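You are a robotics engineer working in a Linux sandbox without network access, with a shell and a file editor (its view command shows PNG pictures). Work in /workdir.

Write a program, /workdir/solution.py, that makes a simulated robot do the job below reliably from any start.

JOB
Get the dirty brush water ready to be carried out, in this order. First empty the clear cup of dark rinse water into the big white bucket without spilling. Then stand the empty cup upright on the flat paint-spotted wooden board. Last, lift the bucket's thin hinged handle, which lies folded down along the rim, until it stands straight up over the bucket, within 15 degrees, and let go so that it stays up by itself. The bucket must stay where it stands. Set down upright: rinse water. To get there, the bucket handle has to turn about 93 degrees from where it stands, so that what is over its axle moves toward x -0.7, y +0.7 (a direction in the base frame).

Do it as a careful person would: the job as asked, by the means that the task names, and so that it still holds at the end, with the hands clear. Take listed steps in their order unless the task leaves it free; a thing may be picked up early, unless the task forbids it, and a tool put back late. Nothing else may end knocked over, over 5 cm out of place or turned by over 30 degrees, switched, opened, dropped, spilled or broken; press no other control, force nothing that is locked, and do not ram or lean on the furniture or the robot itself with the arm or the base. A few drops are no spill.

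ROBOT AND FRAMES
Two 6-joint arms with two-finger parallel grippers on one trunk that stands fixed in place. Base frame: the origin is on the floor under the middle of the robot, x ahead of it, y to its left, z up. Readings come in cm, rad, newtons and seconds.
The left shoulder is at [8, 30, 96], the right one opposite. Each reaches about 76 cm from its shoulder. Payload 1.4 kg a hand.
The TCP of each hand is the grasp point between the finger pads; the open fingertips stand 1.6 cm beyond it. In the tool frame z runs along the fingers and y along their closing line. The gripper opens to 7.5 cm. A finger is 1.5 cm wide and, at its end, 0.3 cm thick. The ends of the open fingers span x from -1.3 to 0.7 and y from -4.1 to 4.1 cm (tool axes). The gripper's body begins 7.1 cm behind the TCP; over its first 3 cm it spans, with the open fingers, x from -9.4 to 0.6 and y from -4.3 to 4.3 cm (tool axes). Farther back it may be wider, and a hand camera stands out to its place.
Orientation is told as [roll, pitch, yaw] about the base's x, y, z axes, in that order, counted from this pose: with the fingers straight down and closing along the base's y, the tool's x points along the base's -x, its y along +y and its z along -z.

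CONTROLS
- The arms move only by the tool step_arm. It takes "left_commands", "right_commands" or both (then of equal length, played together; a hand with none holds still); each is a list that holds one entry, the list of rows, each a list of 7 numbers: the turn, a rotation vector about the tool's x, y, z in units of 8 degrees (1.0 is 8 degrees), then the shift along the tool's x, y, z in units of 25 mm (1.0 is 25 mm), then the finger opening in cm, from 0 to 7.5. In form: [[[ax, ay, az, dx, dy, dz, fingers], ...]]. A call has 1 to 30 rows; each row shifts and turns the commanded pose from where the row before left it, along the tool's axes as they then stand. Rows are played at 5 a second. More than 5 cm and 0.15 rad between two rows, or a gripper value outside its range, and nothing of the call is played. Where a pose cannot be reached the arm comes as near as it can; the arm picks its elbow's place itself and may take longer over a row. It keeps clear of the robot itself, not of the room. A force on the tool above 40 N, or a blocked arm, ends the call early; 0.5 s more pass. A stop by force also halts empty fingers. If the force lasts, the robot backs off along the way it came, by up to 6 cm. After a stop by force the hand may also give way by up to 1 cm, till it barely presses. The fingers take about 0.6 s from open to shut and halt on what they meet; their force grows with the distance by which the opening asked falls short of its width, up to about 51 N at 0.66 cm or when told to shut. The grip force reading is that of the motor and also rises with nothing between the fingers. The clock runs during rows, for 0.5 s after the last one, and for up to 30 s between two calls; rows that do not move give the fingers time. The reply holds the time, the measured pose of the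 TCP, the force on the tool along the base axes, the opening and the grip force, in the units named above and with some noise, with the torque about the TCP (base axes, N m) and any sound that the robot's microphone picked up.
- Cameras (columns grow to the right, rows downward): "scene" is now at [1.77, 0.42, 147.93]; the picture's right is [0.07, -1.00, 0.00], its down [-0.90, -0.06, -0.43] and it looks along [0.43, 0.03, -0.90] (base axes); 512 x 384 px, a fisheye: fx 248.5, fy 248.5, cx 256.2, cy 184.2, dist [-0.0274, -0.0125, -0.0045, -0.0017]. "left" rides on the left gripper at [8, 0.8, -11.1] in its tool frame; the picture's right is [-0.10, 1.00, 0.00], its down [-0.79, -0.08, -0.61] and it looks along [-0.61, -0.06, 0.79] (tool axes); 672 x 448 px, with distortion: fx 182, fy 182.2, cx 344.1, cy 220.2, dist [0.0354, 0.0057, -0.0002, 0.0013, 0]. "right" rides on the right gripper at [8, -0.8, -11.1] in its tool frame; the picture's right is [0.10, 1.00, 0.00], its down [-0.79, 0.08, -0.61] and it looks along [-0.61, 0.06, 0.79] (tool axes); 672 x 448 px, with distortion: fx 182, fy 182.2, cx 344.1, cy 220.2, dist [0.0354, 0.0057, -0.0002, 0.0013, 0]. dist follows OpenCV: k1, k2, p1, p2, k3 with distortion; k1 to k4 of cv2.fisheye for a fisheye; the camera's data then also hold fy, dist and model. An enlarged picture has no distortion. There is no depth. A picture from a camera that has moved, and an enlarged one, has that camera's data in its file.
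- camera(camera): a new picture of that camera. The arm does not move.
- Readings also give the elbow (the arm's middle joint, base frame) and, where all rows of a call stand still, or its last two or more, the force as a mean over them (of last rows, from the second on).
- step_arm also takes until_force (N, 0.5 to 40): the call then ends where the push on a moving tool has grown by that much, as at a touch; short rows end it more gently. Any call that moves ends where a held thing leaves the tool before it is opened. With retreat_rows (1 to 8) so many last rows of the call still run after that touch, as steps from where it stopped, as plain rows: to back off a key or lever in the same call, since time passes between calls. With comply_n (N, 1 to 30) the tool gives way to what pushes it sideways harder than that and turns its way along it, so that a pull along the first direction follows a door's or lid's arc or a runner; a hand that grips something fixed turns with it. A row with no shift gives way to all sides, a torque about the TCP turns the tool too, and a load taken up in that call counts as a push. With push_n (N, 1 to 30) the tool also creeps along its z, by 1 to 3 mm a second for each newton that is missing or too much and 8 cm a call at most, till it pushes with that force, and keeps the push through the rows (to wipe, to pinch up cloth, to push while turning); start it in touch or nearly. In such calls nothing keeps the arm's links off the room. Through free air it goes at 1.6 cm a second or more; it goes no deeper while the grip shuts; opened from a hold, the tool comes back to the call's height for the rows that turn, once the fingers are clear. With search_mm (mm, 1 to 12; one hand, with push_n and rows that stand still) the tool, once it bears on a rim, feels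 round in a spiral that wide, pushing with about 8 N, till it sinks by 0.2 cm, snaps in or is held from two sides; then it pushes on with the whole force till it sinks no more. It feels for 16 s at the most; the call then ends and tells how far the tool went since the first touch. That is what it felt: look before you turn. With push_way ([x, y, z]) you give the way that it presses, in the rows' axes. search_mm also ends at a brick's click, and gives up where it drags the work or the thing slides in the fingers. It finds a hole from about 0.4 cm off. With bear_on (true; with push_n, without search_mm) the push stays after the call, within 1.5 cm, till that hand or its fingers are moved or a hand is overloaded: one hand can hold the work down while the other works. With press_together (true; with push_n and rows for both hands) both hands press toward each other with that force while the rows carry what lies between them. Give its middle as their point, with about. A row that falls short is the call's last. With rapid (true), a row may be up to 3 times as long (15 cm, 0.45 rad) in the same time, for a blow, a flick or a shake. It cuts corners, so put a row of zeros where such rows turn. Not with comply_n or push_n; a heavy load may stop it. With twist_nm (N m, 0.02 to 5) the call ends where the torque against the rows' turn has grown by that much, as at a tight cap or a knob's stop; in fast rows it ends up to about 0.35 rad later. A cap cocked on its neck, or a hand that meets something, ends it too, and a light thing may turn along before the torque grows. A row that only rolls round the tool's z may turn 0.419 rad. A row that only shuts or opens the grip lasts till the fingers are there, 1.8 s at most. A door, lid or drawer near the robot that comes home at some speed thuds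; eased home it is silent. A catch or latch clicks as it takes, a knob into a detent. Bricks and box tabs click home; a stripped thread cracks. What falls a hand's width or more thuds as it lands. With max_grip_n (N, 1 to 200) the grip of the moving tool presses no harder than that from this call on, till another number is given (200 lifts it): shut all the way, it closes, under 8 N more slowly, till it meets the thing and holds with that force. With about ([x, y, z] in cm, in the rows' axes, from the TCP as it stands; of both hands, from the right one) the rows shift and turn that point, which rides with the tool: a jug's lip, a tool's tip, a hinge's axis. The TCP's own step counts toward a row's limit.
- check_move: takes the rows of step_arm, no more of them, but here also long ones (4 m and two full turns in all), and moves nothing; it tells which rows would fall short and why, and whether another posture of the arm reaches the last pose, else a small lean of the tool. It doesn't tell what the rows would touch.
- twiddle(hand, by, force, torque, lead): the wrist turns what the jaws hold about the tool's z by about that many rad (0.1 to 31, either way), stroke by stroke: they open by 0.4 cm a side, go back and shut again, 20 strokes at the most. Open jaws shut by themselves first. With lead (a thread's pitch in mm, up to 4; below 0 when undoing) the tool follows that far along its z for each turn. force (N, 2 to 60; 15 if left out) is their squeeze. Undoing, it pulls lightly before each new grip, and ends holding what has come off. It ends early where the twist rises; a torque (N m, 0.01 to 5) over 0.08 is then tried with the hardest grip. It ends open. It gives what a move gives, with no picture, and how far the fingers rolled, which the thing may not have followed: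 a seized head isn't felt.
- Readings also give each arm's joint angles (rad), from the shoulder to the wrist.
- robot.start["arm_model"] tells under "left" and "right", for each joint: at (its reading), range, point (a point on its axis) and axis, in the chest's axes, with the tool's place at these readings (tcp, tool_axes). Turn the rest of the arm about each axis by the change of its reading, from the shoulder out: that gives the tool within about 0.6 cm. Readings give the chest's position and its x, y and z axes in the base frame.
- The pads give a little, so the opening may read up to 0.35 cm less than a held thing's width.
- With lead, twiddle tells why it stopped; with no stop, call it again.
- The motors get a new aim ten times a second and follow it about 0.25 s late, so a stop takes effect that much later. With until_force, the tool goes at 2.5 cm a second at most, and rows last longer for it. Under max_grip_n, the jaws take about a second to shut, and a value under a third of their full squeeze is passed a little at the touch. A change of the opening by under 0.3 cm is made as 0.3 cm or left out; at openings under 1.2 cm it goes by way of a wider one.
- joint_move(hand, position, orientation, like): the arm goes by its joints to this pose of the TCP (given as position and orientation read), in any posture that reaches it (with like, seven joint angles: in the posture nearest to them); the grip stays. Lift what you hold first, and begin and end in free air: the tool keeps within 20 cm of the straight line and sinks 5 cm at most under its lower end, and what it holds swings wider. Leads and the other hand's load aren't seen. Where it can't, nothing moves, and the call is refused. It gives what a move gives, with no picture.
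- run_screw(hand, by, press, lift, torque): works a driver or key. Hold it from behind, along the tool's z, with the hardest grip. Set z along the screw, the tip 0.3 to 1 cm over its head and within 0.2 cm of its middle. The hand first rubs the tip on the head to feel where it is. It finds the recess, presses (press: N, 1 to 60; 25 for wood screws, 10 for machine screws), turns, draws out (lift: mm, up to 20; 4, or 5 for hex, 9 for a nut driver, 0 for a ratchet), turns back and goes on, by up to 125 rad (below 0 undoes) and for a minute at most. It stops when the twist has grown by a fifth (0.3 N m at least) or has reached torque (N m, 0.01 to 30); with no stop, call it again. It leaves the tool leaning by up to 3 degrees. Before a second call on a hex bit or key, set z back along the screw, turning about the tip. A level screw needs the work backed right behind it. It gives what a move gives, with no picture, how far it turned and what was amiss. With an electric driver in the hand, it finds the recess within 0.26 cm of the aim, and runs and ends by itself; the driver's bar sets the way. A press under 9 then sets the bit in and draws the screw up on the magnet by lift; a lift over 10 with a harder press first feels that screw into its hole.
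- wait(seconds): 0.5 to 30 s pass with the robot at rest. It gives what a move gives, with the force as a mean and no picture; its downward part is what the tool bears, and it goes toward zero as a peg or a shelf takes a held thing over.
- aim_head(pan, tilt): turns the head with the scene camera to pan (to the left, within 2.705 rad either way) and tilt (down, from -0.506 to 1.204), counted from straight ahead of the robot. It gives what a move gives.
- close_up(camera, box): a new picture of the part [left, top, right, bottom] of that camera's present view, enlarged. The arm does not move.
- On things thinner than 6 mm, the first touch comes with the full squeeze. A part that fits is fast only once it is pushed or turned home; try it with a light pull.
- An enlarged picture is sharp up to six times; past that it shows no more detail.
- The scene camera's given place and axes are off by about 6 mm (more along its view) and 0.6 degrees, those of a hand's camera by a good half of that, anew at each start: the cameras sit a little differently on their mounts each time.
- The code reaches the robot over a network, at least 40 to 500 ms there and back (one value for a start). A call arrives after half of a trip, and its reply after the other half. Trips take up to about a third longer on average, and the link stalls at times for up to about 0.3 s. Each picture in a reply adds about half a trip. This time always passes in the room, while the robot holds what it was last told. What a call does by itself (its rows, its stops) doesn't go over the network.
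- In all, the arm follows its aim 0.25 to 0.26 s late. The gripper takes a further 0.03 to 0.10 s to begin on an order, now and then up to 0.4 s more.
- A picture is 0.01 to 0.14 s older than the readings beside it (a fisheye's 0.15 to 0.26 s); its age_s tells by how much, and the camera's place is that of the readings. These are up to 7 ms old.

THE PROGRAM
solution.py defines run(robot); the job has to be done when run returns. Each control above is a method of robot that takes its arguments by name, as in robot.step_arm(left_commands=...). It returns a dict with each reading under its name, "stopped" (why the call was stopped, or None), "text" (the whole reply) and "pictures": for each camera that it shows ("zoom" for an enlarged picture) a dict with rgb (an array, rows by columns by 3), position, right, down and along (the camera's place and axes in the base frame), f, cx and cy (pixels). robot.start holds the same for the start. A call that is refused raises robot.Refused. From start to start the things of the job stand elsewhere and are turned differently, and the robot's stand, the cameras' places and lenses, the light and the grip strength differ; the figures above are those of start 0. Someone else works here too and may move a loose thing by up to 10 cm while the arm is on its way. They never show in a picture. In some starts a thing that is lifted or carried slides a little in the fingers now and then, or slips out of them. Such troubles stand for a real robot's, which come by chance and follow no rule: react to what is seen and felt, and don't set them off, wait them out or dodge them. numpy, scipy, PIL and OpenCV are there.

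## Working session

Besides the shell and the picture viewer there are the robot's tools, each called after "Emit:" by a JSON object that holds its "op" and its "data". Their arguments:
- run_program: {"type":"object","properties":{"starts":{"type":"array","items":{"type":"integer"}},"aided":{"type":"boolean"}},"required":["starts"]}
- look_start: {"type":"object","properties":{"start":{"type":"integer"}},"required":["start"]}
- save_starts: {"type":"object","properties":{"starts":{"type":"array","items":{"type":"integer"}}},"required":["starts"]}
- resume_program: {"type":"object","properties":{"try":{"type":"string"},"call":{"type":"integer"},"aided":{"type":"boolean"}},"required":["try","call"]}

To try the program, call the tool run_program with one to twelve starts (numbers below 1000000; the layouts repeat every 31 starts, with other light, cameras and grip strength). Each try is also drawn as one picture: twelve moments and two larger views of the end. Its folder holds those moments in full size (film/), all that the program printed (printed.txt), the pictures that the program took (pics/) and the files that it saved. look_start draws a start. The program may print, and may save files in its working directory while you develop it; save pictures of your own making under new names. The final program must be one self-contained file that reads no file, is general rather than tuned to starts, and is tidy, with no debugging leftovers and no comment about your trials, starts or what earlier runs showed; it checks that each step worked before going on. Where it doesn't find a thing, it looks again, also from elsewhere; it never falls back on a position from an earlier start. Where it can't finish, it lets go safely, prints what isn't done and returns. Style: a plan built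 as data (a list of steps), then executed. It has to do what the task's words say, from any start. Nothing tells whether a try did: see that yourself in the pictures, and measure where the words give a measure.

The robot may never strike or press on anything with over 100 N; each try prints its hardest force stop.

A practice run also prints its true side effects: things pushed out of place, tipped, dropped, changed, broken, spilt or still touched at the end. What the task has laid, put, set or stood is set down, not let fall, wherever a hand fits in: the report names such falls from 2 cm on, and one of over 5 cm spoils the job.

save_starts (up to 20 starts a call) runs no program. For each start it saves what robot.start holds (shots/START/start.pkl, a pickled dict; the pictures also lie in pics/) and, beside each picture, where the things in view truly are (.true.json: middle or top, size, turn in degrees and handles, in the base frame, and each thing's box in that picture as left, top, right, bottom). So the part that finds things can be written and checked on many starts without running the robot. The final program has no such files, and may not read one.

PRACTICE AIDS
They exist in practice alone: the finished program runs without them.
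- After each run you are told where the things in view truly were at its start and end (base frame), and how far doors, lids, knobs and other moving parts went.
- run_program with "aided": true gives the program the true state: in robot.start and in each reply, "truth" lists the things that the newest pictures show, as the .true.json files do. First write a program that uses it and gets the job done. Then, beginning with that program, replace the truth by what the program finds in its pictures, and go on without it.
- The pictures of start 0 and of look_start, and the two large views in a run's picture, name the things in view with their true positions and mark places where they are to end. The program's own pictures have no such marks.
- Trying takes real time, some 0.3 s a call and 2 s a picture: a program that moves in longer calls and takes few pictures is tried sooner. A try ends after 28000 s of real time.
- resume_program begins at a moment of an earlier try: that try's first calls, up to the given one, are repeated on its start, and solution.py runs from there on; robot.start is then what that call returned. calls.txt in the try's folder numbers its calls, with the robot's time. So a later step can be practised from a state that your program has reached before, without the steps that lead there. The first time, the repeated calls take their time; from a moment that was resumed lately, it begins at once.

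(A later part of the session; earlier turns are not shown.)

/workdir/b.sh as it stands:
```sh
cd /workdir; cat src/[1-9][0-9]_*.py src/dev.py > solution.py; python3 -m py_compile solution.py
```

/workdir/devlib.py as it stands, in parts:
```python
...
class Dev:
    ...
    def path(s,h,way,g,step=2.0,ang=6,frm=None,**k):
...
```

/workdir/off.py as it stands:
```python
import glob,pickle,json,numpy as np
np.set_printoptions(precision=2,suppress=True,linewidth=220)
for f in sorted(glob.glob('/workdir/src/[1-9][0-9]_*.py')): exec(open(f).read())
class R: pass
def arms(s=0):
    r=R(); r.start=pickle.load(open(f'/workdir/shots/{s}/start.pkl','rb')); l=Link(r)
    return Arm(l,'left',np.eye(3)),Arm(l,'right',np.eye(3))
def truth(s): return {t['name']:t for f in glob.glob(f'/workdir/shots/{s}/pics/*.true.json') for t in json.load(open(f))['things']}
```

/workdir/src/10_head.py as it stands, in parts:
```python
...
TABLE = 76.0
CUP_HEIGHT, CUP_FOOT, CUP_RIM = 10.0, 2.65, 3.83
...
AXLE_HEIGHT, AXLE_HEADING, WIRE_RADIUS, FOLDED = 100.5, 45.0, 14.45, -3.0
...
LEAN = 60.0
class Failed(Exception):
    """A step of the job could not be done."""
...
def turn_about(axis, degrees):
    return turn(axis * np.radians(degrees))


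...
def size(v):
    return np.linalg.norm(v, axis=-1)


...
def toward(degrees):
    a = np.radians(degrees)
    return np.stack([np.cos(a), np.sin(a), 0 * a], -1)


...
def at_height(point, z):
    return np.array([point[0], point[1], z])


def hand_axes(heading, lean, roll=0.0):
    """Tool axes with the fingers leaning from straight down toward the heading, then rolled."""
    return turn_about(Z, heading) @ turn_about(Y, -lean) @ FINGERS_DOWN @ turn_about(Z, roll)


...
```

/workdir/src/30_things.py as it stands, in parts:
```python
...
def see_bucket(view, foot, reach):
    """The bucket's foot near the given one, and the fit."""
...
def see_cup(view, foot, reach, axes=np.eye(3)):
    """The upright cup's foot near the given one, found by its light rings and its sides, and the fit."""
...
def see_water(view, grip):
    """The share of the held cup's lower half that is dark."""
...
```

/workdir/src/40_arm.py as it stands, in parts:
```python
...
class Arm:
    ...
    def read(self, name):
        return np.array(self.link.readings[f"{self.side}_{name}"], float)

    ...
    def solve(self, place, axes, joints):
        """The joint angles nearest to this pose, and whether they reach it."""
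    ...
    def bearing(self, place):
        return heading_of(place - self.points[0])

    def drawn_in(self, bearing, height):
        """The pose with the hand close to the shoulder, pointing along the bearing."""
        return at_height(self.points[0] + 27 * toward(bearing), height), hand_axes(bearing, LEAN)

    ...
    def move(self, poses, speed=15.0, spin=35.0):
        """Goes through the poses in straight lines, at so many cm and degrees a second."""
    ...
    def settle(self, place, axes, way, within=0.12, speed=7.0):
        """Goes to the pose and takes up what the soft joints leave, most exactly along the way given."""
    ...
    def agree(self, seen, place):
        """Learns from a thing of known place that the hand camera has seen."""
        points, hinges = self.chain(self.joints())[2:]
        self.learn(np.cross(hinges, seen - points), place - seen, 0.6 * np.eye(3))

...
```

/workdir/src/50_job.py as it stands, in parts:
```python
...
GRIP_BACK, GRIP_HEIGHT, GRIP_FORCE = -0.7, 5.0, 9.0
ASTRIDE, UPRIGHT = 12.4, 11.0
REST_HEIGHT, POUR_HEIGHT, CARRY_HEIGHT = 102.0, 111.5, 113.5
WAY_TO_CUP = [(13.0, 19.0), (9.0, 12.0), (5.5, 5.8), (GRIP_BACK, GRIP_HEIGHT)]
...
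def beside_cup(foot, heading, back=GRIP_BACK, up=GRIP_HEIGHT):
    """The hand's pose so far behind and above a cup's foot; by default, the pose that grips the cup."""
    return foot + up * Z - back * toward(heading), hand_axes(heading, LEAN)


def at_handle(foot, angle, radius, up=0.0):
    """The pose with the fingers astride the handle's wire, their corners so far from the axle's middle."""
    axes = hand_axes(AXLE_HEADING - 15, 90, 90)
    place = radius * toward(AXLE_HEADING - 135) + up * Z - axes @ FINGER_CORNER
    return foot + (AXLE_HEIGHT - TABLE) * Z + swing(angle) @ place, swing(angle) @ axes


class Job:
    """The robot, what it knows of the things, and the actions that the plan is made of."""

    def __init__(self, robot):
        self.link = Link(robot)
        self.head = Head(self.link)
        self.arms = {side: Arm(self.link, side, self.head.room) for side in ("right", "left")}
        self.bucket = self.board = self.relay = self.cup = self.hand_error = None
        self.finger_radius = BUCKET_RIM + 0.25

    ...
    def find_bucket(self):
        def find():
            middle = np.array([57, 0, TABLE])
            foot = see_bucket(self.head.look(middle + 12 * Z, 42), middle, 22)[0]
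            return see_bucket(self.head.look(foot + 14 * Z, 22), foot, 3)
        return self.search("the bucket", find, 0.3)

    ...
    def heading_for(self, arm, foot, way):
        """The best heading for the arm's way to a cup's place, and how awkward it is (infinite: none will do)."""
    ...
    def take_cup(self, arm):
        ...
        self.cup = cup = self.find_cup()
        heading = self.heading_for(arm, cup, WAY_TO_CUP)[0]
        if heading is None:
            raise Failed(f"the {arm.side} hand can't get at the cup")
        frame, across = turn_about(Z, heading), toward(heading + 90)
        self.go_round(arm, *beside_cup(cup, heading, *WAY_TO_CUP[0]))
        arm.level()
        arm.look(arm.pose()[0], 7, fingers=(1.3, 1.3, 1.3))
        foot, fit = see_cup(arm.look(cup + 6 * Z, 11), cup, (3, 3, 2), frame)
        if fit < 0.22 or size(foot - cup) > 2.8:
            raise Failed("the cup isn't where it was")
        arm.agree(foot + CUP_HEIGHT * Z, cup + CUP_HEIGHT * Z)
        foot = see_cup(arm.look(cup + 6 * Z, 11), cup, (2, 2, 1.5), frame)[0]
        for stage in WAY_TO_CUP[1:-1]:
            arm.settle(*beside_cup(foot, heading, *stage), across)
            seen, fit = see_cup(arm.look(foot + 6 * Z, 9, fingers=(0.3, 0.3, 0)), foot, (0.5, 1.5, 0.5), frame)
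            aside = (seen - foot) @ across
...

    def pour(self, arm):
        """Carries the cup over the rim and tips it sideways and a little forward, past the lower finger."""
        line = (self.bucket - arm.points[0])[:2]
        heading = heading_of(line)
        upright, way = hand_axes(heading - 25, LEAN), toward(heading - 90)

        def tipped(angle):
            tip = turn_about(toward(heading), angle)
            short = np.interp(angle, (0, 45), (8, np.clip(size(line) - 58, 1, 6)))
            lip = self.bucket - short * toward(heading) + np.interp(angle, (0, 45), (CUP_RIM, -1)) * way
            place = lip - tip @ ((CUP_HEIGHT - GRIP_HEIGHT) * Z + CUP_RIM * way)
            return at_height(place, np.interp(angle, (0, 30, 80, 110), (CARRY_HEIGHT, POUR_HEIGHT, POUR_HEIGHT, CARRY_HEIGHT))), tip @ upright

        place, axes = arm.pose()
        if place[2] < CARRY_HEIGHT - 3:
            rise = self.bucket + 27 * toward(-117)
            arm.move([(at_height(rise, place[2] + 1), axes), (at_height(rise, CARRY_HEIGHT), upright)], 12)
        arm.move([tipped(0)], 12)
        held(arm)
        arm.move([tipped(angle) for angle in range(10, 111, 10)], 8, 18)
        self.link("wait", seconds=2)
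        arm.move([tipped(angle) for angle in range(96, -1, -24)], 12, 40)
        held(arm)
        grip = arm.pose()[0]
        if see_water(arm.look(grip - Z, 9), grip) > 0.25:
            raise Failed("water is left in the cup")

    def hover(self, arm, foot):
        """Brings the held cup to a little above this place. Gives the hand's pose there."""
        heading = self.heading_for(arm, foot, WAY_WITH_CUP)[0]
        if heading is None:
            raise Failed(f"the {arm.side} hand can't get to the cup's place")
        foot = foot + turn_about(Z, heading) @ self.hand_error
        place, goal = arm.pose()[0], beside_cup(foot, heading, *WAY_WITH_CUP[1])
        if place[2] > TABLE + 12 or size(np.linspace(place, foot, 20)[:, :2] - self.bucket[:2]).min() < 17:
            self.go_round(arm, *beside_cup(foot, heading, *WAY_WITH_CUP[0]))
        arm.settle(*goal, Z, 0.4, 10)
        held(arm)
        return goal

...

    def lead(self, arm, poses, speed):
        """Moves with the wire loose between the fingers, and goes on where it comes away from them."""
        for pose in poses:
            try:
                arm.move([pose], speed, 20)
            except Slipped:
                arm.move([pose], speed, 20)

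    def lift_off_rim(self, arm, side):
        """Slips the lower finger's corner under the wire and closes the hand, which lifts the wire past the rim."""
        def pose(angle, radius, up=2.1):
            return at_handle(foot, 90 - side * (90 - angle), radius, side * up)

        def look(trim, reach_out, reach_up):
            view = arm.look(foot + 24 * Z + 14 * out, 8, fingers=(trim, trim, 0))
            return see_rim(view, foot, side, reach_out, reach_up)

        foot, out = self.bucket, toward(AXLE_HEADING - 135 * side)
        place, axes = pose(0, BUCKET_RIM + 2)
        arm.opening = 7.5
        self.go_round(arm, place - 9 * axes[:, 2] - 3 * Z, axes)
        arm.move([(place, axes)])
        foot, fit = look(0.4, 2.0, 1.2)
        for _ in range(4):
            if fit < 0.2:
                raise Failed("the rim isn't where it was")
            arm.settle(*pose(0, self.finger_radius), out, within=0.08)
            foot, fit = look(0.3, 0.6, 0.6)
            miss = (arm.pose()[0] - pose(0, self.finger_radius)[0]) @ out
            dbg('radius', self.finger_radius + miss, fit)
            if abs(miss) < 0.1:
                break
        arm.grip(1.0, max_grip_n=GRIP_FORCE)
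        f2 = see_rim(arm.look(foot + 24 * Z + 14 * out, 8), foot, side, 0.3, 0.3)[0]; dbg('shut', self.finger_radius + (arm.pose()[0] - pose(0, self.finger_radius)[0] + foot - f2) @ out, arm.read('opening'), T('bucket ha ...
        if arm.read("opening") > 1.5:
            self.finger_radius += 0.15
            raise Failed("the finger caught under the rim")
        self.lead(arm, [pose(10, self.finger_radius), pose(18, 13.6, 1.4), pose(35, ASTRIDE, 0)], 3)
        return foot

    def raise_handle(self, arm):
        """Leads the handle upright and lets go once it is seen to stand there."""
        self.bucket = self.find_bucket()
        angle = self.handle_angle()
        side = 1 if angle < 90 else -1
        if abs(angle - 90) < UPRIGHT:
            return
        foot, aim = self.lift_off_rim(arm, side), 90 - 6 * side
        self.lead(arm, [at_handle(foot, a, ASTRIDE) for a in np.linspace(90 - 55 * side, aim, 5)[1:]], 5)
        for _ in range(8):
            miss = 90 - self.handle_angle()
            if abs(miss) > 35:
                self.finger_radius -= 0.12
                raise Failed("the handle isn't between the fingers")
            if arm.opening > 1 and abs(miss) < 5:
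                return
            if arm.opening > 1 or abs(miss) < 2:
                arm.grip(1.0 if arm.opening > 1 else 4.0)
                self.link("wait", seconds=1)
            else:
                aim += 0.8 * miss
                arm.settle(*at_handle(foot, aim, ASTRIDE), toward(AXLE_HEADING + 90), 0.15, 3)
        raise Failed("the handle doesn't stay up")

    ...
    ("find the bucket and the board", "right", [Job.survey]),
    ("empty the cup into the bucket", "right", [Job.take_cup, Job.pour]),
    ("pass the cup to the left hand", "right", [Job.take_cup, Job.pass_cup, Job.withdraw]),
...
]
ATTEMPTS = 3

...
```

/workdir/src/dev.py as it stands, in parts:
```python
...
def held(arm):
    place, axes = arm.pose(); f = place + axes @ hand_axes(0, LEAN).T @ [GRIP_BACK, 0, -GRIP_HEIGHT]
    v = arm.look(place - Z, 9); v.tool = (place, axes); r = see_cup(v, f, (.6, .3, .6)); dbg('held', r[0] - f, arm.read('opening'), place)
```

```bash
cd /workdir && cat > t10.py <<'E'
from off import *
L,R_=arms()
j=Job.__new__(Job); j.arms=dict(left=L,right=R_)
for b in [(50,2),(50,-8),(55,-3),(60,2),(60,-8)]:
    j.bucket=np.array([*b,TABLE]); rel=j.bucket+[-12,15,0]; c0=j.bucket+[-3,-26,0]
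    print('bucket',b)
    for dx in range(10,-11,-2):
        row=''
        for base in (rel,c0):
            for dy in range(10,-11,-2):
                p=base+[dx,dy,0]
                if np.hypot(dx,dy)>10.1: row+=' '
                elif size(p-j.bucket)<15.3: row+='#'
                else:
                    l=j.heading_for(L,p,WAY_TO_CUP)[0] is not None; r=j.heading_for(R_,p,WAY_TO_CUP)[0] is not None
                    row+='B' if l and r else 'l' if l else 'r' if r else '.'
            row+='    '
        print(row)
E
time python3 t10.py
```

```text
bucket (50, 2)
     #              r         
  BBll###        rrrrrrr      
 BBBll####      rrrrrrrrr     
 BBBBl####      rBBrrrrrr     
 BBBBll###      rBBBBrrrr     
BBBBBlll###    rBBBBBBrrrr    
 ..lllllll      BBBBBBBrr     
 ......lll      BBBBBBBBr     
 .........      BBBBBBBBr     
  .......        BBBBBBB      
     .              B         
bucket (50, -8)
     #              r         
  BBBl###        rrrrrrr      
 BBBBl####      rrrrrrrrr     
 BBBBB####      rrrrrrrrr     
 BBBBll###      rrrrrrrrr     
BBBBBlll###    rrrrrrrrrrr    
 Bllllllll      rrrrrrrrr     
 .llllllll      BBrrrrrrr     
 .........      BBBrrrrrr     
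  .......        BBBrrrr      
     .              .         
bucket (55, -3)
     #              r         
  BBll###        rrrrrrr      
 BBBBl####      rrrrrrrrr     
 BBBBB####      rrrrrrrrr     
 BBBBBB###      rrrrrrrrr     
BBBBBBBB###    rrrrrrrrrrr    
 BBBBBBBBB      BBBrrrrrr     
 BBBBBBBBl      BBBBrrrrr     
 BBBBBBBBB      BBBBrrrrr     
  rBBBBBB        BBBBrrr      
     r              B         
bucket (60, 2)
     #              r         
  llll###        rrrrrrr      
 lllll####      rrrrrrrrr     
 lBBBl####      rrrrrrrrr     
 BBBBBB###      rrrrrrrrr     
BBBBBBBB###    rrrrrrrrrrr    
 BBBBBBBBB      BBBrrrrrr     
 BBBBBBBBB      BBBBrrrrr     
 BBBBBBBBB      BBBBBrrrr     
  BBBBBBB        BBBBBrr      
     B              B         
bucket (60, -8)
     #              r         
  BBBl###        rrrrrrr      
 BBBBB####      rrrrrrrrr     
 BBBBB####      rrrrrrrrr     
 BBBBBB###      rrrrrrrrr     
BBBBBBBB###    rrrrrrrrrrr    
 BBBBBBBBB      rrrrrrrrr     
 BBBBBBBBB      rrrrrrrrr     
 BBBBBBBBB      rrrrrrrrr     
  BBBBBBB        rrrrrrr      
     B              r         
real	0m39.081s
user	0m38.488s
sys	0m0.059s
```

```bash
cd /workdir && python3 - <<'E'
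import re
p='src/50_job.py'; s=open(p).read()

s=s.replace('''class Job:
    """The robot, what''','''def despite_slip(action, *arguments, **options):
    """Acts with the wire loose between the fingers, and goes on where it comes away from them."""
    try:
        action(*arguments, **options)
    except Slipped:
        action(*arguments, **options)


def follow_cup(view, foot, reach, axes):
    """The cup's foot within reach of the given one. Fails where it isn't seen there, or is seen better elsewhere."""
    seen, fit = see_cup(view, foot, reach, axes)
    if fit < max(0.15, 0.85 * see_cup(view, foot, (10, 8, 0), axes)[1]):
        raise Failed("the cup isn't where it was")
    return seen


class Job:
    """The robot, what''')

a=s.index("        foot, fit = see_cup(arm.look(cup + 6 * Z, 11), cup, (3, 3, 2), frame)")
b=s.index("        self.hand_error = ")
s=s[:a]+'''        foot = follow_cup(arm.look(cup + 6 * Z, 11), cup, (3, 3, 2), frame)
        follow_cup(self.head.look(cup + 5 * Z, 14), cup, (0.3, 0.3, 0), frame)
        arm.agree(foot + CUP_HEIGHT * Z, cup + CUP_HEIGHT * Z)
        foot = follow_cup(arm.look(cup + 6 * Z, 11), cup, (2, 2, 1.5), frame)
        for stage in WAY_TO_CUP[1:-1]:
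            arm.settle(*beside_cup(foot, heading, *stage), across)
            seen = follow_cup(arm.look(foot + 6 * Z, 9, fingers=(0.3, 0.3, 0)), foot, (0.5, 1.5, 0.5), frame)
            aside = (seen - foot) @ across
            if abs(aside) > 0.9:
                raise Failed("the cup isn't between the fingers' lines")
            foot = foot + aside * across
'''+s[b:]

a=s.index("    def pour(self, arm):")
b=s.index("    def hover(self, arm, foot):")
s=s[:a]+'''    def over_bucket(self, arm, angle):
        """The hand's pose with the cup's lip over the bucket, tipped sideways by this angle and a little forward."""
        heading, distance = arm.bearing(self.bucket), size((self.bucket - arm.points[0])[:2])
        ahead, way = toward(heading), toward(heading - 90)
        short = np.interp(angle, (0, 45), (8, np.clip(distance - 58, 1, 6)))
        lip = self.bucket - short * ahead + np.interp(angle, (0, 45), (CUP_RIM, -1)) * way
        tip = turn_about(ahead, angle)
        place = lip - tip @ ((CUP_HEIGHT - GRIP_HEIGHT) * Z + CUP_RIM * way)
        height = np.interp(angle, (0, 55, 80, 110), (CARRY_HEIGHT, POUR_HEIGHT, POUR_HEIGHT, CARRY_HEIGHT))
        return at_height(place, height), tip @ hand_axes(heading - 25, LEAN)

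    def carry_to_bucket(self, arm):
        """Raises the cup beside the bucket and carries it over the rim."""
        place, axes = arm.pose()
        if place[2] < CARRY_HEIGHT - 4:
            self.bucket = self.find_bucket()
            beside, over = self.bucket + 27 * toward(-117), self.over_bucket(arm, 0)
            arm.move([(at_height(beside, place[2] + 1), axes), (at_height(beside, CARRY_HEIGHT), over[1]), over], 12)
        held(arm)

    def pour(self, arm):
        """Makes sure of the bucket's place, tips the cup over it, lets it drip and looks whether it is empty."""
        seen, fit = see_bucket(self.head.look(self.bucket + 14 * Z, 30), self.bucket, 11)
        if fit > 0.3 and size(seen - self.bucket) > 1.5:
            self.bucket = seen
            arm.move([self.over_bucket(arm, 0)], 12)
        arm.move([self.over_bucket(arm, angle) for angle in range(10, 111, 10)], 8, 18)
        self.link("wait", seconds=2)
        arm.move([self.over_bucket(arm, angle) for angle in range(96, -1, -24)], 12, 40)
        held(arm)
        grip = arm.pose()[0]
        if see_water(arm.look(grip - Z, 9), grip) > 0.25:
            raise Failed("water is left in the cup")

'''+s[b:]

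a=s.index("    def lead(self, arm, poses, speed):")
b=s.index("    def lift_off_rim")
s=s[:a]+s[b:]
s=s.replace("        arm.grip(1.0, max_grip_n=GRIP_FORCE)\n","        despite_slip(arm.grip, 1.0, max_grip_n=GRIP_FORCE)\n")
s=s.replace("""        self.lead(arm, [pose(10, self.finger_radius), pose(18, 13.6, 1.4), pose(35, ASTRIDE, 0)], 3)
""","""        for stage in ((10, self.finger_radius), (18, 13.6, 1.4), (35, ASTRIDE, 0)):
            despite_slip(arm.move, [pose(*stage)], 3, 20)
""")
s=s.replace("""        self.lead(arm, [at_handle(foot, a, ASTRIDE) for a in np.linspace(90 - 55 * side, aim, 5)[1:]], 5)
""","""        for angle in np.linspace(90 - 55 * side, aim, 5)[1:]:
            despite_slip(arm.move, [at_handle(foot, angle, ASTRIDE)], 5, 20)
""")
s=s.replace("                arm.grip(1.0 if arm.opening > 1 else 4.0)\n","                despite_slip(arm.grip, 1.0 if arm.opening > 1 else 4.0)\n")
s=s.replace("                arm.settle(*at_handle(foot, aim, ASTRIDE), toward(AXLE_HEADING + 90), 0.15, 3)\n","                despite_slip(arm.settle, *at_handle(foot, aim, ASTRIDE), toward(AXLE_HEADING + 90), 0.15, 3)\n")
s=s.replace("            if fit < 0.2:\n                raise Failed(\"the rim","            if fit < 0.17:\n                raise Failed(\"the rim")
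s=s.replace("[Job.take_cup, Job.pour]","[Job.take_cup, Job.carry_to_bucket, Job.pour]")
s=s.replace("ATTEMPTS = 3","ATTEMPTS = 4")
s=s.replace("102.0, 111.5, 113.5","102.0, 111.5, 114.5")
open(p,'w').write(s)
E
cat > t11.py <<'E'
from off import *
L,R_=arms()
j=Job.__new__(Job); j.arms=dict(left=L,right=R_); a=R_
for b in [(50,2),(50,-8),(55,-3),(60,2),(60,-8),(61,3)]:
    j.bucket=np.array([*b,TABLE]); q=np.array([0,0.4,2.2,-.6,np.pi/2,0])
    over=j.over_bucket(a,0); poses=[(at_height(j.bucket+27*toward(-117),CARRY_HEIGHT),over[1])]+[j.over_bucket(a,t) for t in range(0,111,10)]+[j.over_bucket(a,t) for t in (80,50,20,0)]+[a.drawn_in(t,CARRY_HEIGHT) for t in (25,55)]
    m=[];ok=[]
    for p in poses:
        q,r=a.solve(*p,q); ok.append(r); m.append(np.r_[np.abs(q[:,None]-a.range).min(1),q[2]])
    print(b,all(ok),np.min(m,0))
E
python3 t11.py; sh b.sh
```

```text
(50, 2) True [2.06 0.92 1.   0.71 0.7  0.16 1.03]
(50, -8) True [2.06 0.92 1.16 0.72 0.67 0.17 1.34]
(55, -3) True [2.06 0.92 0.88 0.67 0.71 0.16 0.91]
(60, 2) True [2.06 0.92 0.34 0.44 0.72 0.15 0.37]
(60, -8) True [2.06 0.92 0.63 0.59 0.72 0.15 0.67]
(61, 3) False [2.06 0.92 0.27 0.34 0.72 0.15 0.3 ]
```

```bash
cd /workdir && sed -i 's/(CARRY_HEIGHT, POUR_HEIGHT, POUR_HEIGHT, CARRY_HEIGHT))/(CARRY_HEIGHT, POUR_HEIGHT, POUR_HEIGHT, POUR_HEIGHT + 2))/' src/50_job.py && sed -i 's/print(b,all(ok),np.min(m,0))/print(b,all(ok),np.array(m)[:,-1])/' t11.py && python3 t11.py; sh b.sh
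```

```text
(50, 2) True [1.82 1.31 1.2  1.12 1.06 1.03 1.09 1.19 1.29 1.39 1.47 1.55 1.63 1.39 1.09 1.12 1.31 1.9  1.9 ]
(50, -8) True [1.83 1.51 1.43 1.37 1.34 1.34 1.39 1.47 1.56 1.65 1.72 1.79 1.87 1.65 1.39 1.37 1.51 1.9  1.9 ]
(55, -3) True [1.73 1.23 1.11 1.02 0.95 0.91 0.97 1.09 1.19 1.3  1.38 1.47 1.55 1.3  0.97 1.02 1.23 1.9  1.9 ]
(60, 2) True [1.56 0.75 0.58 0.44 0.37 0.46 0.66 0.83 0.96 1.09 1.19 1.28 1.38 1.09 0.66 0.43 0.75 1.9  1.9 ]
(60, -8) True [1.59 1.1  0.95 0.83 0.73 0.67 0.75 0.9  1.02 1.14 1.23 1.33 1.42 1.14 0.75 0.83 1.1  1.9  1.9 ]
(61, 3) False [1.52 0.56 0.3  0.3  0.3  0.37 0.64 0.82 0.95 1.08 1.18 1.27 1.37 1.08 0.64 0.3  0.56 1.9  1.9 ]
```

```bash
cd /workdir && sed -i 's/short = np.interp(angle, (0, 45), (8, np.clip(distance - 58, 1, 6)))/short = np.interp(angle, (15, 55), (8, np.clip(distance - 58, 1, 6)))/' src/50_job.py && python3 t11.py; sh b.sh; python3 - <<'E'
import sys; sys.path.insert(0,'/workdir')
from off import *
import os
for s in range(31):
    if os.path.exists(f'/workdir/shots/{s}'): print(s, truth(s)['bucket']['centre'][:2], end='; ')
E
```

```text
(50, 2) True [1.82 1.31 1.28 1.24 1.18 1.15 1.15 1.19 1.29 1.39 1.47 1.55 1.63 1.39 1.15 1.24 1.31 1.9  1.9 ]
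(50, -8) True [1.83 1.51 1.49 1.46 1.43 1.42 1.43 1.47 1.56 1.65 1.72 1.79 1.87 1.65 1.43 1.46 1.51 1.9  1.9 ]
(55, -3) True [1.73 1.23 1.2  1.16 1.09 1.05 1.04 1.09 1.19 1.3  1.38 1.47 1.55 1.3  1.04 1.16 1.23 1.9  1.9 ]
(60, 2) True [1.56 0.75 0.68 0.63 0.59 0.63 0.71 0.83 0.96 1.09 1.19 1.28 1.38 1.09 0.71 0.63 0.75 1.9  1.9 ]
(60, -8) True [1.59 1.1  1.06 1.01 0.92 0.87 0.84 0.9  1.02 1.14 1.23 1.33 1.42 1.14 0.84 1.01 1.1  1.9  1.9 ]
(61, 3) True [1.52 0.56 0.45 0.37 0.39 0.52 0.67 0.82 0.95 1.08 1.18 1.27 1.37 1.08 0.67 0.37 0.56 1.9  1.9 ]
0 [60.0, 2.0]; 1 [55.0, 2.0]; 2 [55.0, -3.0]; 3 [55.0, -3.0]; 4 [60.0, -3.0]; 5 [55.0, -3.0]; 6 [60.0, -3.0]; 7 [60.0, -3.0]; 8 [50.0, 2.0]; 9 [55.0, -3.0]; 10 [60.0, -3.0]; 11 [55.0, -3.0]; 12 [50.0, 2.0]; 13 [60.0, -8.0]; 14 [60.0, -8.0]; 15 [55.0, 2.0]; 16 [55.0, 2.0]; 17 [50.0, -3.0]; 18 [55.0, -3.0]; 19 [60.0, -3.0]; 20 [55.0, -3.0]; 21 [55.0, 2.0]; 22 [55.0, -3.0]; 23 [55.0, 2.0]; 24 [55.0, -3.0]; 25 [55.0, -3.0]; 26 [50.0, -3.0]; 27 [60.0, 2.0]; 28 [50.0, -3.0]; 29 [55.0, -3.0]; 30 [55.0, -3.0]; 
```

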